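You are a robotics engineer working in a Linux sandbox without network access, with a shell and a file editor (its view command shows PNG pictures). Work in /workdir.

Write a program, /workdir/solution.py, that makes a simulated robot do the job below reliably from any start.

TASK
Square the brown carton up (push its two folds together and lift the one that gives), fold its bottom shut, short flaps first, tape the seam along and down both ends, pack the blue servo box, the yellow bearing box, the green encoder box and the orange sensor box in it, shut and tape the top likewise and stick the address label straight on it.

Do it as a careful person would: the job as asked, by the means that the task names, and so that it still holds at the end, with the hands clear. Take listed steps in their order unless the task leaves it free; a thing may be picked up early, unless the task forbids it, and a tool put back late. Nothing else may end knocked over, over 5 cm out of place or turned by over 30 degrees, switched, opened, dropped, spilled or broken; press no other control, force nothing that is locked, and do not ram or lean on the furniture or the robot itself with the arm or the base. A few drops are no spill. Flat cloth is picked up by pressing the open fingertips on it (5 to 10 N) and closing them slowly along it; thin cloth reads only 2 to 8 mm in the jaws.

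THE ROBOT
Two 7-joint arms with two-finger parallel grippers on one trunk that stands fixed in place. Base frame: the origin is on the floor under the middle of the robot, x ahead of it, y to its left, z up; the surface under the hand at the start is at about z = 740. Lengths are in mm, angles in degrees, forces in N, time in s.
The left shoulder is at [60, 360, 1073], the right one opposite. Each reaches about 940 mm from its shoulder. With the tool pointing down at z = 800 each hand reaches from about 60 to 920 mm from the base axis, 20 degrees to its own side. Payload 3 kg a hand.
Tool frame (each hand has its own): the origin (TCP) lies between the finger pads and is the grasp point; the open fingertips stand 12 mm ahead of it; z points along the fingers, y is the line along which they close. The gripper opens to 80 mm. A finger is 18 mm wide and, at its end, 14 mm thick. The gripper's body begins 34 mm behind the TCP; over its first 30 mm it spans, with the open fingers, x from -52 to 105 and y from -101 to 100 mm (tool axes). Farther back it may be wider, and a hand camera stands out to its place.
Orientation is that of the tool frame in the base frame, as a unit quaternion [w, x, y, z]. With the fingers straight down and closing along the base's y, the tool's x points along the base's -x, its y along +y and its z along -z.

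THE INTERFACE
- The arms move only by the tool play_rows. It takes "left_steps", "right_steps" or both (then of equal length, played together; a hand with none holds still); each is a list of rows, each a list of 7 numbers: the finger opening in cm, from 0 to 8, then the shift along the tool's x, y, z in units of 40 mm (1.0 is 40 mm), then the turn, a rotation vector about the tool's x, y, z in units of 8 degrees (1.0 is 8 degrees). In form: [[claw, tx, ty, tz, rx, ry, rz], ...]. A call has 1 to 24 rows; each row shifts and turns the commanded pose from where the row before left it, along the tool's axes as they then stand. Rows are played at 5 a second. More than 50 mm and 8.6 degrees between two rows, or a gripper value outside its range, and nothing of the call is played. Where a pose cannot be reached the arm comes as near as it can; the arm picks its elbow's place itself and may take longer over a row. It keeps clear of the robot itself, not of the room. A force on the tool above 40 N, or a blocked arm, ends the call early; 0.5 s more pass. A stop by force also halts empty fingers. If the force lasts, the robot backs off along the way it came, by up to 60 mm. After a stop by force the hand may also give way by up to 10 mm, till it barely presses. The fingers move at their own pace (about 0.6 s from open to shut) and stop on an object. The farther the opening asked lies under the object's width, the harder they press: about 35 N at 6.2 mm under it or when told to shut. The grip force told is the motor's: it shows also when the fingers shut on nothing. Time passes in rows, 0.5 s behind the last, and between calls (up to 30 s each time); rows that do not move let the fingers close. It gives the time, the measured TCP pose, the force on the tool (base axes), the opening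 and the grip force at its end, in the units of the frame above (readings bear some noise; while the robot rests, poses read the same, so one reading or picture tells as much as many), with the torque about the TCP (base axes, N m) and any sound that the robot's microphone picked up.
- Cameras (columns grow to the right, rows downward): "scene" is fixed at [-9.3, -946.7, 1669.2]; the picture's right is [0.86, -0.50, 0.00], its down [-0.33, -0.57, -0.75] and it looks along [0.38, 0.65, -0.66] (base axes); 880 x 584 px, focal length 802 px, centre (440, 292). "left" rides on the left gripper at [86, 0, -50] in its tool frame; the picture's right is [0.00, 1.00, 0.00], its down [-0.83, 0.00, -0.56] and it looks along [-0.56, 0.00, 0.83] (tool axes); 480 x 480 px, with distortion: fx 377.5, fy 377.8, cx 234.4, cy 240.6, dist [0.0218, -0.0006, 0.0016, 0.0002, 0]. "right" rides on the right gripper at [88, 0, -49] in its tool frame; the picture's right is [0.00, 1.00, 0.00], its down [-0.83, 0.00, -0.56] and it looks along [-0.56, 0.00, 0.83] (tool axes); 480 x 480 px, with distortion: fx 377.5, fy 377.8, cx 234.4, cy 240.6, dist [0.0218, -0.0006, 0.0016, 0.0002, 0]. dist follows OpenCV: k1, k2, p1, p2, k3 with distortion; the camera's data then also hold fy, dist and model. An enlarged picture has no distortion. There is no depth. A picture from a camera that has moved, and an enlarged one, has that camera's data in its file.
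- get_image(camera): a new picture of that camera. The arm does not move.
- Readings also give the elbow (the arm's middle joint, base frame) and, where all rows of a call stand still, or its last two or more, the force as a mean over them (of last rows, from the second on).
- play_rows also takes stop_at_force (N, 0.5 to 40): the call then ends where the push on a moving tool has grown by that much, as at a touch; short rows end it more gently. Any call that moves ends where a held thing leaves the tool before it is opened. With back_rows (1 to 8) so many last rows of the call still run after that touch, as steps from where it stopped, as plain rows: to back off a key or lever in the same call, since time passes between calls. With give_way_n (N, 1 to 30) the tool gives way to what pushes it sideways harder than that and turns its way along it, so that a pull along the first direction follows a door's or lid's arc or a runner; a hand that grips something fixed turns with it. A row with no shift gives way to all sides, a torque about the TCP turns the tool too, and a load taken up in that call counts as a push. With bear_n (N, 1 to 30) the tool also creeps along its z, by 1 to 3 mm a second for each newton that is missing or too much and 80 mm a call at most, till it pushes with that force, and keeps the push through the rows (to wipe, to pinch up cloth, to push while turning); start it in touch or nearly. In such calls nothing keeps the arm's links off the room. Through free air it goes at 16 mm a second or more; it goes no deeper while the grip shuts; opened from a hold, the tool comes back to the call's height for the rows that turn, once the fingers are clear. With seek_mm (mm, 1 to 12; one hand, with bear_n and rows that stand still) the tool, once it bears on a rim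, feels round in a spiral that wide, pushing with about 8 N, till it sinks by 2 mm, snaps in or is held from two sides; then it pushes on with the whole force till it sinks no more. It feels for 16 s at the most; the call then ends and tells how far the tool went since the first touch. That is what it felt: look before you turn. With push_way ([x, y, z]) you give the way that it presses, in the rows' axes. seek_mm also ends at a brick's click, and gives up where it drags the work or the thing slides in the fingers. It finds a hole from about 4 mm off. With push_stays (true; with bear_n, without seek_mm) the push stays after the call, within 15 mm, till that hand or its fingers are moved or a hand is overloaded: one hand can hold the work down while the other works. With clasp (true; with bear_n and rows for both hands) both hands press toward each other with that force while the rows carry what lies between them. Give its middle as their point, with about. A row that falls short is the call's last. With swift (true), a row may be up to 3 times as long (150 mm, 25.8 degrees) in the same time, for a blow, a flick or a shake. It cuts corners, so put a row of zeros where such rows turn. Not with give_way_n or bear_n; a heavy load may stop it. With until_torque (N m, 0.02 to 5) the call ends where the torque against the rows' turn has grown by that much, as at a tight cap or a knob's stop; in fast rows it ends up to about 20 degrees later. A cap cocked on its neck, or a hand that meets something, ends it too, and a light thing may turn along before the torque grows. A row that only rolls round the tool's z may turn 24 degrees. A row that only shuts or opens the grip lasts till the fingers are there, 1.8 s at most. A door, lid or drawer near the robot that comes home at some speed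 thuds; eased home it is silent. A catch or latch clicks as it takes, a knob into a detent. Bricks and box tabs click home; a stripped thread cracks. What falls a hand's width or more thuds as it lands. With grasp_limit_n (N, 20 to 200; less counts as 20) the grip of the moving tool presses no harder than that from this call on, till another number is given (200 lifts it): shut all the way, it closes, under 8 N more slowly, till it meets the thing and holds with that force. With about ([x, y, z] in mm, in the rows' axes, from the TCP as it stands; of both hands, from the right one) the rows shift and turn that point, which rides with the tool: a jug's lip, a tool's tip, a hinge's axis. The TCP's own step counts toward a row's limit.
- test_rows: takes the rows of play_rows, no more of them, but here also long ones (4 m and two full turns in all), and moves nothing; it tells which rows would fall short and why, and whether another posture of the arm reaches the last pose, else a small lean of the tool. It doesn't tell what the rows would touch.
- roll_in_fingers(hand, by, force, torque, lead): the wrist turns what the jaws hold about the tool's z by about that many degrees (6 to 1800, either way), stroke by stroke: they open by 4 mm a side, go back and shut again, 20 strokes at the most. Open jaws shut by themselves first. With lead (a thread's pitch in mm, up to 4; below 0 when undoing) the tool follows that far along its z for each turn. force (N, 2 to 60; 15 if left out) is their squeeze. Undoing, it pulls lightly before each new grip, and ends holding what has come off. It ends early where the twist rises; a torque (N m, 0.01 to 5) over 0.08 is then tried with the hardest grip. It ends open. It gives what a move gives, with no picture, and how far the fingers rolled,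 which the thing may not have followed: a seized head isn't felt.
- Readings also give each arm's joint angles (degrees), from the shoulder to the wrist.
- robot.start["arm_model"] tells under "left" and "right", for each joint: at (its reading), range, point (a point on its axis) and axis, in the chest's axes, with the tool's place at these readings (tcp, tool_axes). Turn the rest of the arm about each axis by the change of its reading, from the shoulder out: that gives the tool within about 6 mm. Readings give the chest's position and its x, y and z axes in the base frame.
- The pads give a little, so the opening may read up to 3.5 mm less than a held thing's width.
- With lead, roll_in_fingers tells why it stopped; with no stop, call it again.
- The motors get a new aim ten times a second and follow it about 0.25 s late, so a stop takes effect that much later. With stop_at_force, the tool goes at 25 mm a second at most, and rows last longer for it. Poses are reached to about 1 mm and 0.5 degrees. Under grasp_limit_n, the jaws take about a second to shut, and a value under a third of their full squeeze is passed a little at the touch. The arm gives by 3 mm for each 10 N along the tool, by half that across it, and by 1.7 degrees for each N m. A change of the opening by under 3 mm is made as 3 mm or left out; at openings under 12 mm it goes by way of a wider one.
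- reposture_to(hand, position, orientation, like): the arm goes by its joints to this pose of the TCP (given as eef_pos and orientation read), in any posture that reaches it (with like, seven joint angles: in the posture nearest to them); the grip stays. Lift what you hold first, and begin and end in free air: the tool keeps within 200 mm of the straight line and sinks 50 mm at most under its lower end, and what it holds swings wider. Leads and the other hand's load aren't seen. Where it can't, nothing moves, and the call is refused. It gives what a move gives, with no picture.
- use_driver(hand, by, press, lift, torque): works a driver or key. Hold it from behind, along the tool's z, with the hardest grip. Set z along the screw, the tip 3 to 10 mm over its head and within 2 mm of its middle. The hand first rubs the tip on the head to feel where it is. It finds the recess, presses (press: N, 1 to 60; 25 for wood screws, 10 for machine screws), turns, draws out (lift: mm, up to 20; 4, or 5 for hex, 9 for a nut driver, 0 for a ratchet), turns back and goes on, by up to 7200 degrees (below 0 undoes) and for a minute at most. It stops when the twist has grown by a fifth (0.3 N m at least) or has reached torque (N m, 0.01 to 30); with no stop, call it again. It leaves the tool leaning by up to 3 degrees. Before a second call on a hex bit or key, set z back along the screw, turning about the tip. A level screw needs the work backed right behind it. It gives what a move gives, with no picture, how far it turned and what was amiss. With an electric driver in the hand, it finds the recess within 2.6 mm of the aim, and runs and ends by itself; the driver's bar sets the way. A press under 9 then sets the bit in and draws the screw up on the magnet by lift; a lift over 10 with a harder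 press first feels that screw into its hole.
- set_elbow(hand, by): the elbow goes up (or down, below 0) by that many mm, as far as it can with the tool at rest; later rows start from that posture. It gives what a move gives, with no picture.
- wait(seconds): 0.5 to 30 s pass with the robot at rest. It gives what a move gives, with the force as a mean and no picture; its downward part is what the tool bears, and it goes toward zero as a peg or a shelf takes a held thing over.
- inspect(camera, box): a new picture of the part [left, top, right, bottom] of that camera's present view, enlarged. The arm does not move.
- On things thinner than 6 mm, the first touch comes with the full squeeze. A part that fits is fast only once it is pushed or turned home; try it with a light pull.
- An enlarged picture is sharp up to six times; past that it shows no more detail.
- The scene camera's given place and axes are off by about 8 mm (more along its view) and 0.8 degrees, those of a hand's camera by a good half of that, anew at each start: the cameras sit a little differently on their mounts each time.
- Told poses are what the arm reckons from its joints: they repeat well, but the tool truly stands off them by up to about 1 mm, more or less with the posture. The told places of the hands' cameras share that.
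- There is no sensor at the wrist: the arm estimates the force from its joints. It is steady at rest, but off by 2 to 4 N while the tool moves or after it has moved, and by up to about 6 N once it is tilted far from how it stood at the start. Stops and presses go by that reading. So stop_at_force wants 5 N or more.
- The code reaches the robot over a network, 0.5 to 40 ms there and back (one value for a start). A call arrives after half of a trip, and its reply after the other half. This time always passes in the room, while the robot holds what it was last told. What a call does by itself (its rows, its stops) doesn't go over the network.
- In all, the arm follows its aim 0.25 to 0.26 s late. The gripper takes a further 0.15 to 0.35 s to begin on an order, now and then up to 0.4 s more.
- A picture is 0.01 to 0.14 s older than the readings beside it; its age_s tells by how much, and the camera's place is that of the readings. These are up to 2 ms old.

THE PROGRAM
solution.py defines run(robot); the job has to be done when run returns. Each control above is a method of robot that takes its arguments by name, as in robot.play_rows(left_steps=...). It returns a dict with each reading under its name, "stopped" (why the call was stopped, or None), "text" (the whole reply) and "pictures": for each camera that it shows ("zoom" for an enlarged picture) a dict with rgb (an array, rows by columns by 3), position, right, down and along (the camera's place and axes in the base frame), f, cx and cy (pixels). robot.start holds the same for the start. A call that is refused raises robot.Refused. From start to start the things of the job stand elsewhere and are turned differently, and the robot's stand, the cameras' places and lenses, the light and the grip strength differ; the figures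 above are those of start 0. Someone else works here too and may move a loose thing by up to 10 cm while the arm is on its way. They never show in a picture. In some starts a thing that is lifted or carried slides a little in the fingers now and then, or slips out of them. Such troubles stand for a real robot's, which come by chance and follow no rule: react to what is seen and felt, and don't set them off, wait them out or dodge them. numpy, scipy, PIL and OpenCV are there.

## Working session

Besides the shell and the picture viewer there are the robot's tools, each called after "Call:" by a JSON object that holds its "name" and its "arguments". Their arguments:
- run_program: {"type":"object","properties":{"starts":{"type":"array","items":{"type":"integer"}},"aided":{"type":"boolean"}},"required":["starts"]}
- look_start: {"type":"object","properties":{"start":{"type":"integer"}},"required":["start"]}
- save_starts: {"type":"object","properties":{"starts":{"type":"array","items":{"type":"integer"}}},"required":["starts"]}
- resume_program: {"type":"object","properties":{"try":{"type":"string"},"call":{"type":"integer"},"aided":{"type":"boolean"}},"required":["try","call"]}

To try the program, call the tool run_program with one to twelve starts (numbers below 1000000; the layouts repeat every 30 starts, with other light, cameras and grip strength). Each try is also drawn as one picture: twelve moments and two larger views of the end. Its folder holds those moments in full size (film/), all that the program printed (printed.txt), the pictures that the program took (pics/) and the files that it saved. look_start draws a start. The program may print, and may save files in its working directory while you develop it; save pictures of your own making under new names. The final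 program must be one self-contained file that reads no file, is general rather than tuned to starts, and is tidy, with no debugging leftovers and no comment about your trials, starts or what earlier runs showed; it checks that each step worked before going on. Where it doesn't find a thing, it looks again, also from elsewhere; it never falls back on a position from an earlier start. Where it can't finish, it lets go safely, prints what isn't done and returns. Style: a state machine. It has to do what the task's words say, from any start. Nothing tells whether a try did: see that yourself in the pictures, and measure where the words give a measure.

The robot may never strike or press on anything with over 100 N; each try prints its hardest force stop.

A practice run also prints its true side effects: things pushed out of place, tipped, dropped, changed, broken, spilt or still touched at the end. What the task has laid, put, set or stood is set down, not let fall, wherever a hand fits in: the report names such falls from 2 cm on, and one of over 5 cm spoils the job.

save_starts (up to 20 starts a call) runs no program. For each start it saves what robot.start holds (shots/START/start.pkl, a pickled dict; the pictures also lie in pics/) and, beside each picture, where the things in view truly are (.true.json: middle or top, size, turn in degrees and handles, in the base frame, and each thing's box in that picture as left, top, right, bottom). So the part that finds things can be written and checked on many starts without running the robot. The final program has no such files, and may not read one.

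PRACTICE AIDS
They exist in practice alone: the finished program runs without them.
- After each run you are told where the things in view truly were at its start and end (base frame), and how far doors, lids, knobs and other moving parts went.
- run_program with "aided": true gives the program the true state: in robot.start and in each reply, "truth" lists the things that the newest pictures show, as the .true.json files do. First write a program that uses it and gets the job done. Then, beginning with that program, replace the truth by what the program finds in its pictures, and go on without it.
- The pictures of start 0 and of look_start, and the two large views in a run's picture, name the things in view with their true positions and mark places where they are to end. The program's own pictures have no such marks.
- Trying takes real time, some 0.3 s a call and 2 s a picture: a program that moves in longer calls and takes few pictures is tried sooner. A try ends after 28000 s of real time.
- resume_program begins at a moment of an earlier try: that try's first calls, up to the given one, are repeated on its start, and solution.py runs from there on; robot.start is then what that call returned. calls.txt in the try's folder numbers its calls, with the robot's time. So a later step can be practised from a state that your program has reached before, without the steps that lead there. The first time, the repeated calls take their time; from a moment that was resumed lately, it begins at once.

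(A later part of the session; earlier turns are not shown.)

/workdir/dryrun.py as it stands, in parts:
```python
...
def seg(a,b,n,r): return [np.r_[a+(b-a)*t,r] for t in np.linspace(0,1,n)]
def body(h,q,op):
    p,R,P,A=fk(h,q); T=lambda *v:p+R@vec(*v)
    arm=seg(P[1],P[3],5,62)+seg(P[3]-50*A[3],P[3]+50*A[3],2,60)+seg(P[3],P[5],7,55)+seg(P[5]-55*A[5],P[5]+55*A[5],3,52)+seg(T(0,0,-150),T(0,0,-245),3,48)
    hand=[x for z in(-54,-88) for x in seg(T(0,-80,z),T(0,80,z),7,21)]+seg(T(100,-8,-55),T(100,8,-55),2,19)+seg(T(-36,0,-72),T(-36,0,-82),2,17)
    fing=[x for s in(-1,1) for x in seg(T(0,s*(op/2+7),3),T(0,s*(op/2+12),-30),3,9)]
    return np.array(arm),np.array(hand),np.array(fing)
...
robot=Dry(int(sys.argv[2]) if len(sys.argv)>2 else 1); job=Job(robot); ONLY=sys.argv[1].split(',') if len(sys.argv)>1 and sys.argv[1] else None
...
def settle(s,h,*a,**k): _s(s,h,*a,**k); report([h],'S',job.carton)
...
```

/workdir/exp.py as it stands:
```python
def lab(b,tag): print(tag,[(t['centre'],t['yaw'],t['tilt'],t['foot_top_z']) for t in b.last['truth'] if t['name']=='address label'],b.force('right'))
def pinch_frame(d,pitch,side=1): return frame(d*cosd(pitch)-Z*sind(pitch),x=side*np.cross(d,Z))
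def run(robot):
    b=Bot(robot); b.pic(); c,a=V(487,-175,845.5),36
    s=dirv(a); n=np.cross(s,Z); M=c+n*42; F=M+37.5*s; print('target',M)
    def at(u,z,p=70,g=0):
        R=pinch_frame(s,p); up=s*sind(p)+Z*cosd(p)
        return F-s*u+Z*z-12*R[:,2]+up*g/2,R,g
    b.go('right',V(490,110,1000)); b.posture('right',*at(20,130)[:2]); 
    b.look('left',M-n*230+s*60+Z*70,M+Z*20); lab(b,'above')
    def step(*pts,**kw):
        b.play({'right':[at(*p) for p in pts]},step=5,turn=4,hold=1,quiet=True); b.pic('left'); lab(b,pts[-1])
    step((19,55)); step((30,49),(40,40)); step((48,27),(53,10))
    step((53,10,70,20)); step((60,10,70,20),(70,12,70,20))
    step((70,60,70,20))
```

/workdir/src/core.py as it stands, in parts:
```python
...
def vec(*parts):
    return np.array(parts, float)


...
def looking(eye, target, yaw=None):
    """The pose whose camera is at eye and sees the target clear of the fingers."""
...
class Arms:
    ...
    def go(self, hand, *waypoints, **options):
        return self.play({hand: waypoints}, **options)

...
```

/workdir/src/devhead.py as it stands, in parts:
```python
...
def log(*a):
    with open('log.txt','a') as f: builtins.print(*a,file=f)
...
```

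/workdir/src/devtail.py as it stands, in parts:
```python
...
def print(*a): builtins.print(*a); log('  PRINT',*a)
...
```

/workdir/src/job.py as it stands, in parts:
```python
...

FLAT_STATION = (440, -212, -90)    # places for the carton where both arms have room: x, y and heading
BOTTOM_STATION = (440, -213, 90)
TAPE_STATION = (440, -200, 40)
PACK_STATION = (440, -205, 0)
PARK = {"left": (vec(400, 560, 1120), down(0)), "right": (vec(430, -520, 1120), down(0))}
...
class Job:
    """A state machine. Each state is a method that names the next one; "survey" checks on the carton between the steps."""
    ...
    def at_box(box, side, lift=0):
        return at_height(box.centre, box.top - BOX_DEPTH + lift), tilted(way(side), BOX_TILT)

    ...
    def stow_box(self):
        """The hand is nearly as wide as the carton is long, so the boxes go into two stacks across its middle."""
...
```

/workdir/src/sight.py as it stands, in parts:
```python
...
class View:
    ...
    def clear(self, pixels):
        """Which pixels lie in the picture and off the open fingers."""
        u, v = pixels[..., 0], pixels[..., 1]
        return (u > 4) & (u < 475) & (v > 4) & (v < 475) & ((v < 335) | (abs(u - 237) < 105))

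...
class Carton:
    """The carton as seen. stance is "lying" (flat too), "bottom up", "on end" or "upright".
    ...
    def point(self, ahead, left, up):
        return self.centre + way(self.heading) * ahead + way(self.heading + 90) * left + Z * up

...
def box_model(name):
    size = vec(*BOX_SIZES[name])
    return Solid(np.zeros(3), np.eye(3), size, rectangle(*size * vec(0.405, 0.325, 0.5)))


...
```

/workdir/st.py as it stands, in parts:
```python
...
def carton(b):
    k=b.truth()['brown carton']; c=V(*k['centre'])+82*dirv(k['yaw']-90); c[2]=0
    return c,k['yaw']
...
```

```bash
cd /workdir && sed -i 's/FLAT_STATION = (440, -212, -90)/FLAT_STATION = (440, -214, -90)/' src/job.py && cat > t16.py <<'EOF'
import sys; sys.argv=[sys.argv[0],'none']
from dryrun import *
def gap(qr,ql):
    S=np.concatenate(body('right',np.array(qr,float),80)); p,R,P,A=fk('left',np.array(ql,float))
    out=[]
    for O in (np.array(seg(P[1],P[3],9,62)),np.array(seg(P[1]-70*A[1],P[1]+70*A[1],7,60)),np.array(seg(P[1]-Z*330,P[1],9,62)),np.concatenate(body('left',np.array(ql,float),80))[5:]):
        D=np.linalg.norm(S[:,None,:3]-O[None,:,:3],axis=2)-S[:,None,3]-O[None,:,3]; i,j=np.unravel_index(D.argmin(),D.shape); out.append((round(D.min()),int(i)))
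    return out
if __name__=='__main__':
    L=[-30,-29,0,140,0,69,-30]
    for q in ([81,20,-9,120,-50,42,-67],[81,14,-9,119,-46,47,-73],[80,12,-11,122,-48,42,-77],[81,29,-14,120,-57,30,-62]): print(q,gap(q,L))
    worst=[]
    for f in glob.glob('runs/06[3-6]*/log.txt') if (glob:=__import__('glob')) else []:
        for l in open(f):
            if 'pick_box:' in l and ' q [' in l and (' r [' in l or ' Sr [' in l):
                q=eval(l.split(' q ')[1]); g=gap(q,L); worst.append((min(x[0] for x in g),g,f[5:16],l.split(']')[0].split('[')[1]))
    for w in sorted(worst)[:14]: print(w)
EOF
python3 t16.py; grep -h -B1 -A1 "meet the other" runs/060_start15/log.txt | grep -E " r \[| Sr \[" | head -3 | cut -c1-150
```

```text
[81, 20, -9, 120, -50, 42, -67] [(83, 19), (21, 19), (86, 19), (214, 19)]
[81, 14, -9, 119, -46, 47, -73] [(89, 19), (50, 18), (111, 19), (167, 19)]
[80, 12, -11, 122, -48, 42, -77] [(119, 19), (76, 18), (138, 19), (182, 19)]
[81, 29, -14, 120, -57, 30, -62] [(117, 19), (51, 19), (114, 19), (290, 10)]
(21, [(83, 19), (21, 19), (86, 19), (214, 19)], '066_start35', '301 194 912')
(39, [(98, 19), (39, 19), (95, 19), (262, 19)], '065_start27', '359 209 839')
(39, [(98, 19), (39, 19), (95, 19), (262, 19)], '065_start27', '359 209 839')
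(42, [(95, 19), (42, 19), (93, 19), (232, 19)], '064_start1/', '374 214 839')
(42, [(104, 19), (42, 19), (101, 19), (281, 9)], '064_start17', '354 185 838')
(42, [(106, 19), (42, 19), (103, 19), (285, 19)], '066_start29', '352 186 838')
(43, [(105, 19), (43, 19), (101, 19), (282, 9)], '064_start17', '354 185 838')
(43, [(107, 19), (43, 19), (103, 19), (286, 10)], '066_start29', '352 186 838')
(44, [(97, 19), (44, 19), (94, 19), (232, 19)], '064_start1/', '374 214 839')
(48, [(108, 19), (48, 19), (100, 19), (276, 6)], '064_start17', '354 185 813')
(50, [(89, 19), (50, 18), (111, 19), (167, 19)], '066_start35', '301 194 977')
(50, [(101, 19), (50, 19), (93, 19), (251, 19)], '064_start1/', '374 214 814')
(50, [(112, 19), (50, 19), (110, 19), (277, 19)], '065_start17', '354 185 839')
(50, [(114, 19), (50, 19), (112, 19), (286, 19)], '064_start2/', '348 188 839')
630.7 pick_box:1202 r [382 167 838] e [-0.1 -0.7 -0.6] F [ 2.  -0.5 -1.6] op 41.8 q [67, 47, -4, 81, -14, 83, -25]
632.2 pick_box:1203 r [381 166 964] e [0. 0. 0.] F [ 1.8 -1.2 -1. ] op 41.8 q [67, 38, -3, 78, -15, 95, -28]
635.9 recover:751 r [381 166 964] e [0. 0. 0.] F [ 1.8 -1.2 -0.9] op 41.8 q [67, 38, -3, 78, -15, 95, -28]
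```

```bash
cd /workdir && cat > t17.py <<'EOF'
from t16 import *
import dryrun,io,contextlib
dryrun.report=lambda *a:None
L=[-30,-29,0,140,0,69,-30]
job.carton=Carton('upright',*eval(os.environ.get('C','PACK_STATION')),90,(0,0,-52,-52))
Job.set_box_down=lambda s,pose:s.arms.go('right',pose)
for x,y in eval(os.environ.get('P','[(280,100),(280,200),(280,280),(360,200),(360,290),(460,270),(360,-40),(460,-60),(300,-80)]')):
    row=[]
    for side in (20,0,-30,-60,-90,-120,-150,-180,-200):
        box=replace(box_model('green'),centre=vec(x,y,757)); res=[]
        try:
            job.arms.settle('right',PARK['right']); job.arms.settle('right',looking(vec(470,70,1100),vec(390,135,770),0)); robot.trace.clear()
            job.arms.settle('right',job.at_box(box,side,200)); job.arms.go('right',job.at_box(box,side),job.at_box(box,side,210))
            tr=robot.trace[:]; g=min(min(a for a,b in gap(t['right'],L)[1:]) for t in tr[::2]); lim=min(np.minimum(t['right']-LO,HI-t['right']).min() for t in tr)
            q0=robot.q['right'].copy(),robot.cmd['right'],job.arms.aim['right']
            for packed in ({},{'a':replace(box,centre=job.carton.point(0,-39,0))}):
                robot.q['right'],robot.cmd['right'],job.arms.aim['right']=q0[0].copy(),q0[1],q0[2]; robot.trace.clear()
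                job.packed=packed; job.box=(box,side,40); job.stow_box()
                res.append(min(np.minimum(t['right']-LO,HI-t['right']).min() for t in robot.trace))
            p,r=job.at_box(box,side); k=np.linalg.norm((p-245*r[:,2])[:2]-(60,360))-202
            row.append('%d(%d)/%d/%d,%d'%(min(g,99),min(k,99),min(lim,9),min(res[0],9),min(res[1],9)))
        except Trouble as e: row.append('--')
    print((x,y),*row)
EOF
timeout 570 python3 t17.py
```

```text
(280, 100) 99(99)/9/9,9 97(69)/9/9,9 37(11)/9/9,9 32(1)/9/9,9 64(48)/9/9,9 99(99)/9/9,9 99(99)/9/9,9 99(99)/9/9,9 99(99)/9/9,9
(280, 200) 39(23)/9/9,9 2(-23)/9/9,9 -36(-68)/9/9,9 -19(-47)/9/9,9 3(18)/9/9,9 62(90)/9/9,9 99(99)/9/9,9 84(99)/9/9,9 83(99)/9/9,9
(280, 280) -20(-46)/9/9,9 -56(-89)/9/9,9 -50(-103)/9/9,9 -57(-46)/9/9,9 -- -- 64(99)/9/9,9 60(99)/9/9,9 56(99)/9/9,9
(360, 200) 91(65)/9/9,9 52(23)/9/9,9 39(-2)/9/9,9 38(30)/9/9,9 72(98)/9/9,9 89(99)/9/9,9 99(99)/9/9,9 99(99)/9/9,9 99(99)/9/9,9
(360, 290) 38(3)/9/9,9 18(-27)/9/9,9 -3(-23)/9/9,9 16(33)/9/9,9 -- -- -- 99(99)/9/9,9 99(99)/9/9,9
(460, 270) 99(99)/9/9,9 99(72)/9/9,9 86(76)/9/9,9 -- -- -- -- -- 99(99)/9/9,9
(360, -40) 99(99)/9/9,9 99(99)/9/9,9 99(99)/9/9,9 99(99)/9/9,9 99(99)/9/9,9 99(99)/9/9,9 99(99)/9/9,9 99(99)/9/9,9 99(99)/9/9,9
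(460, -60) 99(99)/9/9,9 99(99)/9/9,9 99(99)/9/9,9 99(99)/9/9,9 99(99)/9/9,9 99(99)/9/9,9 99(99)/9/9,9 99(99)/9/9,9 99(99)/9/9,9
(300, -80) 99(99)/4/4,4 99(99)/5/6,6 99(99)/9/9,9 99(99)/9/9,9 99(99)/9/9,9 99(99)/9/9,9 99(99)/9/9,9 99(99)/9/9,9 99(99)/9/9,9
```

```bash
cd /workdir; ls; cat mk.sh; wc -l src/*.py; cat src/core.py
```

```text
__pycache__
base0.py
cal
cal_old
cam.py
cl.py
cs.py
cs2.py
cv.py
cz.py
dev.py
dry.py
dry_extra.py
dryrun.py
ec.py
ecs.py
es.py
exp.py
f.png
k1.py
k2.py
k3.py
k4.py
k5.py
k6.py
k7.py
k8.py
k9.py
kin.py
last.sh
lay.py
layouts.pkl
lc.sh
lg.sh
lim.py
lm.sh
ls.sh
m.png
m0.png
m1.png
m2.png
m3.png
mk.sh
mont.py
off.py
old
pics
rs.py
runs
shots
solution.py
sq.py
src
st.py
start0
t1.py
t10.py
t11.py
t12.py
t13.py
t14.py
t15.py
t16.py
t17.py
t2.py
t3.py
t4.py
t5.py
t6.py
t7.py
t8.py
t9.py
tab.py
tab.txt
tab2.py
tab3.py
#!/bin/bash
# mk.sh exp : core+sight+job+dev overlay+experiment ; mk.sh dev : full job with logging ; mk.sh final
cd /workdir/src; touch sight.py job.py devtail.py
case "$1" in
 final) cat core.py sight.py job.py > ../solution.py;;
 dev) cat core.py sight.py job.py devhead.py devtail.py > ../solution.py;;
 *) cat core.py sight.py job.py devhead.py devtail.py exp.py > ../solution.py;;
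esac
python3 -m py_compile ../solution.py
  235 src/core.py
   52 src/devhead.py
  100 src/devtail.py
   18 src/exp.py
  663 src/job.py
  463 src/sight.py
 1531 total
"""Squares up a carton, tapes its bottom, packs four boxes, tapes its top and labels it.

Lengths are in mm and angles in degrees, in the robot's base frame. A pose is a pair of a
position and a rotation matrix; a waypoint is a pose, with an opening of the jaws or without.
"""
import itertools
import math
from collections import Counter
from dataclasses import dataclass, replace

import cv2
import numpy as np
from scipy.ndimage import maximum_filter
from scipy.optimize import least_squares
from scipy.spatial.transform import Rotation

HANDS = ("left", "right")
SIGN = {"left": 1, "right": -1}
X, Y, Z = np.eye(3)
TABLE = 740.0


class Trouble(Exception):
    """A step did not go as it should."""


# ---------------------------------------------------------------- geometry

def vec(*parts):
    return np.array(parts, float)


def unit(v):
    return np.asarray(v, float) / np.linalg.norm(v)


def sind(angle):
    return math.sin(math.radians(angle))


def cosd(angle):
    return math.cos(math.radians(angle))


def way(heading):
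    """The level unit vector of a heading."""
    return vec(cosd(heading), sind(heading), 0)


def heading_of(v):
    return math.degrees(math.atan2(v[1], v[0]))


def wrap(angle, period=360):
    return (angle + period / 2) % period - period / 2


def at_height(p, z):
    return vec(p[0], p[1], z)


def rot(axis, angle):
    return Rotation.from_rotvec(unit(axis) * math.radians(angle)).as_matrix()


def turn_between(a, b):
    """The rotation vector from orientation a to b, in the axes of a."""
    return np.degrees(Rotation.from_matrix(a.T @ b).as_rotvec())


def frame(z, x):
    """The orientation with this z axis whose x axis lies nearest to x."""
    z = unit(z)
    x = unit(x - z * (x @ z))
    return np.column_stack([x, np.cross(z, x), z])


def down(yaw):
    """Fingers straight down, the camera looking out toward this heading."""
    return frame(-Z, -way(yaw))


def tilted(side, tilt):
    """Fingers down, the camera on this side, the fingers swung toward that side by tilt."""
    return frame(side * sind(tilt) - Z * cosd(tilt), side)


def placed(point, orientation, tool_point):
    """The pose that brings a point of the tool onto a point of the room."""
    return point - orientation @ tool_point, orientation


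TIP = vec(0, 0, 12)
TIP_CAMERA_EDGE = vec(9, 0, 12)
TIP_FAR_EDGE = vec(-9, 0, 12)
CAMERA_SEAT = vec(87, 0, -50)
CAMERA_AXES = np.column_stack([[0, 1, 0], unit([-0.83, 0, -0.56]), unit([-0.56, 0, 0.83])])


def hand_outline(opening):
    """Points on the fingers and on the underside of the hand, in the tool's axes."""
    half = min(opening, 80) / 2
    fingers = [(x, s * (half + out), z) for x in (-9, 9) for s in (-1, 1) for out, z in ((0, 12), (14, 12), (20, -15))]
    body = [(x, y, -34) for x in (-20, 20) for y in range(-100, 101, 20)]
    block = [(-52, y, z) for y in (-25, 0, 25) for z in (-46, -70, -95)]
    return np.array(fingers + body + block, float)


def looking(eye, target, yaw=None):
    """The pose whose camera is at eye and sees the target clear of the fingers."""
    along = unit(target - eye)
    ahead = along * vec(1, 1, 0) if yaw is None else way(yaw)
    lower = unit(ahead - along * (ahead @ along))
    camera = np.column_stack([np.cross(lower, along), lower, along]) @ rot(X, -9)
    return placed(eye, camera @ CAMERA_AXES.T, CAMERA_SEAT)


# ---------------------------------------------------------------- arms

class Arms:
    """Moves the hands by poses, and raises Trouble where a move doesn't come off."""

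    def __init__(self, robot):
        self.robot = robot
        self.reply = robot.start
        self.model, self.chest = robot.start["arm_model"], vec(*robot.start["chest position"])
        self.aim = {hand: self.pose(hand) for hand in HANDS}
        self.jaws = {hand: min(80, self.opening(hand)) for hand in HANDS}

    def pose(self, hand):
        w, x, y, z = self.reply[hand + "_orientation"]
        return vec(*self.reply[hand + "_eef_pos"]), Rotation.from_quat([x, y, z, w]).as_matrix()

    def force(self, hand):
        return vec(*self.reply[hand + "_wrist_force"])

    def opening(self, hand):
        return float(self.reply[hand + "_opening"])

    def rows(self, paths, step, turn):
        """Cuts the hands' waypoints into rows that keep pace with each other."""
        rows = {hand: [] for hand in paths}
        for waypoints in zip(*paths.values()):
            legs = {}
            for hand, (p, r, *jaws) in zip(paths, waypoints):
                p0, r0 = self.aim[hand]
                legs[hand] = (p - p0, turn_between(r0, r), r0)
                self.aim[hand] = (p, r)
                self.jaws[hand] = min(80, jaws[0]) if jaws else self.jaws[hand]
            count = math.ceil(max(max(np.linalg.norm(shift) / step, np.linalg.norm(swing) / turn, 0.1)
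                                  for shift, swing, _ in legs.values()) - 1e-6)
            for hand, (shift, swing, r) in legs.items():
                each = Rotation.from_rotvec(np.radians(swing) / count).as_matrix()
                for _ in range(count):
                    rows[hand].append([self.jaws[hand] / 10, *(r.T @ shift / count / 40), *(swing / count / 8)])
                    r = r @ each
        return rows

    def play(self, paths, step=45, turn=8, rest=0, **options):
        """Moves the hands through their waypoints. Tells whether stop_at_force met something."""
        rows = self.rows(paths, step, turn)
        for hand in paths:
            rows[hand] += [[self.jaws[hand] / 10, 0, 0, 0, 0, 0, 0]] * rest
        for first in range(0, len(rows[hand]), 24):
            steps = {h + "_steps": np.array(rows[h][first:first + 24], float).tolist() for h in paths}
            self.reply = self.robot.play_rows(**steps, **options)
            short = [f"{key}: {text}" for key, text in self.reply.items() if "out of reach" in key]
            stopped = self.reply["stopped"]
            if stopped or short:
                for h in paths:
                    self.aim[h] = self.pose(h)
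                if short:
                    raise Trouble(short[0])
                if "stop_at_force" in options and "force" in stopped:
                    return True
                raise Trouble(stopped)
        return False

    def go(self, hand, *waypoints, **options):
        return self.play({hand: waypoints}, **options)

    def both(self, waypoint_of, stations, **options):
        """Moves both hands through waypoint_of(hand, *station) for each station."""
        return self.play({h: [waypoint_of(h, *s) for s in stations] for h in HANDS}, **options)

    def shift(self, hand, by, **options):
        p, r = self.aim[hand]
        return self.go(hand, (p + by, r), **options)

    def trim(self):
        """Counts on from where the hands really stand. For free air, before a move that has to be exact."""
        for hand in HANDS:
            self.aim[hand] = (self.pose(hand)[0], self.aim[hand][1])

    def grip(self, hand, opening, limit=200):
        self.jaws[hand] = min(80, opening)
        row = [self.jaws[hand] / 10, 0, 0, 0, 0, 0, 0]
        self.reply = self.robot.play_rows(**{hand + "_steps": [row]}, grasp_limit_n=limit)
        return self.opening(hand)

    def wait(self, seconds):
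        self.reply = self.robot.wait(seconds=seconds)

    def posture(self, hand, pose, like=None):
        """The joint angles for a pose that lie nearest to like; without it, those with the elbow up."""
        arm = self.model[hand]
        low, high = np.array(arm["range"], float).T
        if like is None:
            bearing = heading_of(pose[0] - 200 * pose[1][:, 2] - self.chest - arm["point"][1])
            twist = SIGN[hand] * (heading_of(-pose[1][:, 0]) - bearing)
            like = [-SIGN[hand] * bearing, 0, 0, 135, 0, 60, wrap(twist + 45) - 45]

        def misses(angles):
            p, r = vec(*arm["tcp"]), np.array(arm["tool_axes"]).T
            for point, axis, turn in list(zip(arm["point"], arm["axis"], angles - arm["at"]))[::-1]:
                p, r = point + rot(axis, turn) @ (p - point), rot(axis, turn) @ r
            return np.r_[self.chest + p - pose[0], 5 * turn_between(r, pose[1]), 0.1 * (angles - like)]

        return least_squares(misses, np.clip(like, low + 6, high - 6), bounds=(low + 5, high - 5), x_scale=20).x

    def settle(self, hand, pose, like=None):
        """Goes by the joints to a pose in free air."""
        x, y, z, w = Rotation.from_matrix(pose[1]).as_quat().tolist()
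        try:
            self.reply = self.robot.reposture_to(hand=hand, position=pose[0].tolist(), orientation=[w, x, y, z],
                                                 like=self.posture(hand, pose, like).tolist())
        except self.robot.Refused as refusal:
            raise Trouble(str(refusal)) from None
        self.aim[hand] = self.pose(hand) if self.reply["stopped"] else pose[:2]
        if self.reply["stopped"]:
            raise Trouble(self.reply["stopped"])

    def picture(self, hand):
        return self.robot.get_image(camera=hand)["pictures"][hand]
```

```bash
cd /workdir; sed -n 1,330p src/job.py
```

```text
# ---------------------------------------------------------------- the job

FLAT_STATION = (440, -214, -90)    # places for the carton where both arms have room: x, y and heading
BOTTOM_STATION = (440, -213, 90)
TAPE_STATION = (440, -200, 40)
PACK_STATION = (440, -205, 0)
PARK = {"left": (vec(400, 560, 1120), down(0)), "right": (vec(430, -520, 1120), down(0))}
GUN_GRIP = (vec(52.5, 0, 0), tilted(-X, -10))    # the hand's pose in the gun's axes
BOX_TILT, BOX_DEPTH = 35, 4                      # so held, a box goes to the carton's floor with the hand clear of the walls
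SHUT = 85                                        # a short flap that rests higher would jam the long ones
LABEL_SIDE = -53                                 # from the seam to the label's middle


class Job:
    """A state machine. Each state is a method that names the next one; "survey" checks on the carton between the steps."""

    TRIES = 5

    def __init__(self, robot):
        self.arms = Arms(robot)
        self.lenses = {hand: () for hand in HANDS}
        self.carton = self.last_seen = Carton("lying", *FLAT_STATION, shear=2)
        self.taped = []
        self.packed = {}
        self.blocked = []
        self.holding = None
        self.label = self.gun_home = self.box = None

    def run(self, state="calibrate"):
        visits = Counter()
        while state != "done":
            visits[state, len(self.taped), len(self.packed)] += state != "survey"
            if visits[state, len(self.taped), len(self.packed)] > self.TRIES:
                print(f"Gave up at '{state}'. Not done: {self.undone()}.")
                break
            state = self.step(state)
        for _ in range(self.TRIES):
            state = self.step("recover")
            if state in ("return_gun", "return_box"):
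                self.step(state)
            elif self.step("withdraw") == "done":
                break

    def step(self, state):
        try:
            return getattr(self, state)()
        except Trouble as trouble:
            print(f"{state}: {trouble}")
            if "left the tool" in str(trouble):
                self.holding = None
            return "recover"

    def undone(self):
        steps = ["shutting and taping the bottom"] * ("bottom up" not in self.taped)
        steps += [f"packing the {name} box" for name in BOX_SIZES if name not in self.packed]
        steps += ["shutting and taping the top"] * ("upright" not in self.taped)
        return ", ".join(steps + ["the label"])

    def recover(self):
        """Lifts the hands clear. A thing that is still in the fingers is dealt with first."""
        self.arms.wait(1.5)
        if self.holding != "label" and self.arms.opening("right") < 10:
            self.holding = None
        for hand in sorted(HANDS, key=lambda hand: -self.arms.aim[hand][0][2]):
            (p, r), empty = self.arms.aim[hand], not (hand == "right" and self.holding)
            if empty:
                self.arms.grip(hand, self.arms.opening(hand) + 12)
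                p = p - r[:, 2] * 15
            clear = min(p[2] + 110, 1150) if self.holding == "gun" and not empty else 1040
            if p[2] < clear:
                self.arms.go(hand, (p, r), (at_height(p, clear), r), step=15)
            if empty:
                self.arms.settle(hand, PARK[hand])
        return {"gun": "return_gun", "box": "return_box", "label": "stick_label", None: "survey"}[self.holding]

    def withdraw(self):
        for hand in HANDS:
            self.arms.settle(hand, PARK[hand])
        return "done"

    # ------------------------------------------------------------ looking

    def view(self, hand):
        return View(self.arms.picture(hand), *self.lenses[hand])

    def aim_camera(self, hand, eye, target, yaw=None):
        pose = looking(eye, target, yaw)
        self.arms.settle(hand, pose)
        self.arms.go(hand, (*pose, 80), rest=1 if self.arms.jaws[hand] > 60 else 5)

    def look(self, hand, eye, target, yaw=None):
        self.aim_camera(hand, eye, target, yaw)
        return self.view(hand)

    def look_closely(self, thing):
        """Makes sure that a thing is still under the right hand. Someone may have moved it while the arm was on its way."""
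        outlines = [Outlines(self.view("right"))]
        here, around = (evidence(outlines, best_solid(outlines, [thing], swing, reach, least=-1).shape())[1]
                        for swing, reach in ((4, 9), (9, 45)))
        if here < max(LIKELY, around - 0.2):
            raise Trouble("it is no longer where it was seen")

    def calibrate(self):
        """Finds how the hands' cameras sit and what colour cast they have, and where the label's feeder stands."""
        self.arms.both(lambda hand: (at_height(self.arms.aim[hand][0] - X * 30, 1100), down(0)), [()])
        self.arms.both(PARK.get, [()])
        spot, views = vec(440, 120, 770), []
        for hand in HANDS:
            s = SIGN[hand]
            for eye, yaw in ((vec(400, 120, 1120), 0), (vec(470, 120 + s * 110, 1080), -80 * s),
                             (vec(290, 120 + s * 40, 1030), -10 * s), (vec(470, 120 - s * 60, 1150), 70 * s)):
                self.arms.go(hand, looking(eye, spot, yaw), rest=1)
                views.append((hand, self.view(hand)))
            self.arms.go(hand, PARK[hand])
        mounts, agreeing = mount_errors(views, FEEDER_TOP)
        self.lenses = {hand: (mounts[hand], colour_gains([v for h, v in views if h == hand])) for hand in HANDS}
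        self.label = find_label([view for _, view in views[::2]], at_height(spot, FEEDER_TOP), 300)
        return "survey" if agreeing > 15 and self.label else "calibrate"

    def see_carton(self):
        """Looks at the carton from both sides; if need be again from elsewhere, and for it in any stance."""
        guesses = [self.carton] + [self.last_seen] * (self.last_seen != self.carton)
        for ahead, aside, up in ((-70, 290, 0), (60, 260, 90), (-130, 230, 120)):
            middle = self.carton.centre
            eye = at_height(middle, max(1160, middle[2] + 350) + up)
            for hand in sorted(HANDS, key=lambda hand: SIGN[hand] * (self.arms.aim[hand][0] - middle)[1]):
                self.aim_camera(hand, eye + vec(ahead, aside, 0) * SIGN[hand], middle)
            seen = find_carton([self.view(hand) for hand in HANDS], guesses)
            if seen:
                self.carton = self.last_seen = seen
                return seen
            guesses = [replace(self.carton, stance="lying", heading=-90, shear=shear) for shear in (2, 30, 60, 90)]
            guesses += [replace(self.carton, stance=stance, heading=heading, shear=90)
                        for stance in ("bottom up", "on end", "upright") for heading in (0, 60, 120)]
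        raise Trouble("the carton is not to be seen")

    def survey(self):
        """Looks at the carton, and names the step that it needs next."""
        carton = self.see_carton()
        short, long = min(carton.flaps[:2]), carton.flaps[2:]
        if carton.stance == "lying":
            if carton.shear > 83:
                return "stand_bottom_up"
            return "square" if carton.shear > 8 or carton.near(FLAT_STATION, 12, 5) else "slide_flat"
        if carton.stance == "upright" and "upright" in self.taped:
            return "check_label"
        if carton.stance == "on end" or carton.stance in self.taped:
            return "swing" if carton.stance == "bottom up" and not carton.near(PACK_STATION, 40, 15) else "stand_upright"
        if carton.stance == "upright" and len(self.packed) < len(BOX_SIZES):
            return "count_boxes" if max(long) < -42 else "spread_long_flaps"
        if min(long) > 36:
            return "check_tape" if min(long) > 80 else self.before_taping()
        if carton.stance == "bottom up" and short < SHUT:
            return "fold_both_short_flaps"
        if abs(carton.flaps[3 if carton.stance == "bottom up" else 0]) < 10 and not carton.near(TAPE_STATION, 12, 4):
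            return "steer"
        return "fold_short_flap" if short < SHUT else "fold_long_flaps"

    def before_taping(self):
        return "take_gun" if self.carton.near(TAPE_STATION, 22, 8) else "swing"

    # ------------------------------------------------------------ squaring up

    def slide_flat(self):
        """Drags the flat carton under the fingertips of both hands to where both hands have room."""
        def pressing(hand, done, lift=0):
            now = self.carton.toward(FLAT_STATION, done)
            ahead, left, up = (-120, 0, 6.5) if hand == "left" else (120, 35, 9.5)
            point = at_height(now.point(ahead, left, 0), TABLE + up + lift)
            return (*placed(point, tilted(way(now.heading) * -SIGN[hand], 6), TIP_FAR_EDGE), 0)

        self.arms.both(pressing, [(0, 200), (0, 45)])
        self.arms.both(pressing, [(0, 12)], step=15)
        self.arms.both(pressing, [(0,)], step=2.5)
        self.arms.both(pressing, [(done,) for done in np.linspace(0, 1, 7)], step=10, turn=3, rest=1)
        self.arms.both(pressing, [(1, 100)])
        self.carton = self.carton.toward(FLAT_STATION)
        return "survey"

    def square(self):
        """Squeezes the folds till the right one lifts, and bends the walls past square so that they stay.

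        The left fingertips have to slide just over the table, so they feel for it first.
        """
        arms, carton, u = self.arms, self.carton, way(self.carton.heading)

        def travel(shear):
            """The left fingers' lean and travel, and the left fold's: the hand's body nudges the rising wall."""
            lean, slide = np.interp(shear, [20, 40, 50, 75], [-8, 0, 0, 14]), np.interp(shear, [20, 70], [0, 95])
            nudge = max(43 * cosd(lean) - z * sind(lean) - (z * cosd(lean) + 43 * sind(lean)) * cosd(shear) / sind(shear)
                        for z in (69, 107))
            return lean, slide, slide + max(nudge, 0)

        first, table = max(carton.shear, 2), TABLE
        origin = at_height(carton.centre, 0) - u * (110 + 80 * cosd(first) + travel(first)[2])

        def pushing(hand, shear, gap=0, lift=0):
            lean, slide, fold = travel(shear)
            squeeze = 0 if gap else np.interp(shear, [8, 20, 40], [19, 10, 5])
            if hand == "left":
                point = origin + u * (slide + 0.6 * squeeze - gap) + Z * (table + 2.5 + 20 * sind(max(lean, 0)) + lift)
                return (*placed(point, tilted(-u, -lean), TIP_FAR_EDGE), 60)
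            point = origin + u * (220 + fold + 160 * cosd(shear) - 0.4 * squeeze + gap)
            point += Z * (TABLE + 6.4 + 160 * sind(shear) + lift)
            return (*placed(point, tilted(u, np.interp(shear, [30, 90], [8, 48])), vec(-9, 0, 2)), 60)

        arms.settle("right", pushing("right", first, 8, 250), [-30, 0, 30, 150, 60, 40, -120])
        arms.both(pushing, [(first, 8, 70)])
        arms.both(pushing, [(first, 8, 12), (first, 7, 5)], step=15)
        if first < 20:
            arms.go("left", pushing("left", first, 7, -5.5), step=2, rest=1)
            p, r = arms.pose("left")
            table = min((p + r @ TIP_FAR_EDGE)[2], TABLE + 3)
        arms.both(pushing, [(first, 5)], step=6, rest=1)
        arms.trim()
        arms.both(pushing, [(first,)], step=10, rest=1)
        for shears in ((4, 6, 8, 12, 20), (30, 40, 50, 60, 70, 80, 90, 97)):
            if shears[-1] > first:
                arms.both(pushing, [(s,) for s in shears if s > first], step=10, turn=4, rest=1)
            if np.linalg.norm(arms.force("right")) > 22:
                arms.both(pushing, [(s,) for s in shears[::-1]] + [(first, 8)], step=10)
                raise Trouble("the fold did not give")
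        p, r = arms.aim["left"]
        arms.go("left", (p - u * 30 + Z * 10, r), (p - u * 90 + Z * 170, r), (vec(450, 130, 1050), r))
        p, r = arms.aim["right"]

        def arc(shear):
            return p + 160 * (u * (cosd(shear) - cosd(101)) + Z * (sind(shear) - sind(101))), r

        arms.go("right", *map(arc, (110, 120, 128, 134, 137)), step=12, rest=2)
        arms.wait(8)
        arms.go("right", *map(arc, (128, 120, 110, 100, 93)), step=12, rest=1)
        arms.shift("right", u * 15 + Z * 60)
        x, y, _ = origin + u * (110 + travel(97)[2])
        self.carton = replace(carton, x=x, y=y, shear=90)
        return "survey"

    # ------------------------------------------------------------ moving the carton

    def clasp_and_turn(self, goal, axes, contact, turn, hands, height):
        """Takes the carton between the fingertips of both hands, lifts it, turns it and sets it down.

        axes: the heading from the right hand to the left one, at the start and at the end.
        contact: how far ahead of the carton's middle and above it the fingertips press.
        turn: about the line between the hands; above 0, the top goes away from the robot.
        hands: half their distance, their tilts, their roll at the start and their opening.
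        height: that of the carton's middle, by how much of the turn is done.
        """
        arms, start = self.arms, self.carton
        half, tilts, roll, opening = hands

        def clasping(hand, done, z, gap=0):
            axis = way(axes[0] + (axes[1] - axes[0]) * done)
            inward, swing, tilt = -SIGN[hand] * axis, rot(axis, turn * done), tilts[HANDS.index(hand)]
            middle = at_height(start.centre + (goal.centre - start.centre) * done, z)
            middle += swing @ (np.cross(axis, Z) * contact[0] + Z * contact[1])
            r = swing @ rot(axis, roll) @ frame(inward * cosd(tilt) - Z * sind(tilt), Z)
            return (*placed(middle - inward * (half + gap), r, TIP_CAMERA_EDGE), opening)

        z0, z1 = start.centre[2], goal.centre[2]
        for hand in HANDS:
            like = [15, 5, 20, 135, 115, 70, roll + 20] if hand == "left" else [-20, 10, -10, 130, 60, 110, roll + 20]
            arms.settle(hand, clasping(hand, 0, z0 + 190, 50), like)
        arms.both(clasping, [(0, z0 + 60, 25), (0, z0, 14)])
        arms.both(clasping, [(0, z0)], step=6, rest=2)
        self.carton = goal
        try:
            arms.both(clasping, [(done, height(done)) for done in np.linspace(0, 1, 13)], step=10, turn=3)
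        except Trouble:
            arms.both(lambda hand: (arms.aim[hand][0] - Z * 45, arms.aim[hand][1]), [()], step=3, stop_at_force=5)
            raise
        arms.both(clasping, [(1, z1)], step=5, rest=2)
        arms.both(clasping, [(1, z1, 11)], step=5, rest=1)
        arms.both(clasping, [(1, z1 + 40, 13), (1, z1 + 150, 60)])

    def stand_bottom_up(self):
        self.clasp_and_turn(Carton("bottom up", *BOTTOM_STATION), (self.carton.heading + 180, 90), (-22, 48), 90,
                            (109.5, (0, 0), -15, 26), lambda done: np.interp(done, [0, 0.08, 0.92, 1], [853, 910, 910, 900]))
        return "survey"

    def stand_upright(self):
        """Turns the carton over in two quarter turns, by way of its end."""
        x, y, heading = PACK_STATION
        axes = (self.carton.heading + 90, heading + 90)
        if self.carton.stance == "bottom up":
            self.clasp_and_turn(Carton("on end", x - 10, y, heading), axes, (28, 15), -90, (78.5, (11, 0), 65, 50),
                                lambda done: TABLE + 12 + 131 * cosd(90 * done) + 114 * sind(90 * done))
        else:
            self.clasp_and_turn(Carton("upright", x, y, heading), axes, (35, 25), -90, (78.5, (10, 10), 70, 30),
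                                lambda done: TABLE + 12 + 114 * cosd(90 * done) + 53 * sind(90 * done))
        return "survey"

    def swing(self):
        """Slides the shut carton round between the fingertips of both hands, to where it is taped or turned over."""
        station = PACK_STATION if self.carton.stance in self.taped else TAPE_STATION

        def caging(hand, done, gap=0, lift=0):
            now = self.carton.toward(station, done)
            point = now.point(0, SIGN[hand] * (SIDE + 2 + gap), LID - 22 + lift)
            return (*placed(point, tilted(way(now.heading + 90) * SIGN[hand], -22), TIP_FAR_EDGE), 70)

        self.arms.both(caging, [(0, 15, 100), (0, 12, 20)])
        self.arms.both(caging, [(0, 8), (0,)], step=6)
        self.arms.both(caging, [(done,) for done in np.linspace(0, 1, 9)], step=9, turn=3, rest=1)
        self.arms.both(caging, [(1, 12), (1, 20, 100)], step=15)
        self.carton = self.carton.toward(station)
        return "survey"

    def steer(self):
        """Slides the carton to the taping place by a flap that still stands straight."""
        side, radius, rim = (-90, SIDE, LONG_HINGE + 81) if self.carton.stance == "bottom up" else (0, END, SHORT_HINGE + 80)

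        def pinching(done, lift=0):
            now = self.carton.toward(TAPE_STATION, done)
            return now.centre + way(now.heading + side) * radius + Z * (rim - 14 + lift), down(now.heading + side + 90)

        self.arms.go("right", (*pinching(0, 60), 50))
        self.arms.go("right", pinching(0), step=20)
        self.arms.grip("right", 0)
        self.arms.go("right", *map(pinching, np.linspace(0, 1, 8)), step=9, turn=3, rest=2)
        self.arms.grip("right", 50)
        self.arms.shift("right", Z * 70)
        self.carton = self.carton.toward(TAPE_STATION)
        return "survey"

    # ------------------------------------------------------------ flaps

    def fold_both_short_flaps(self):
        """Bends the short flaps well past shut, so that they spring back no further than that.
```

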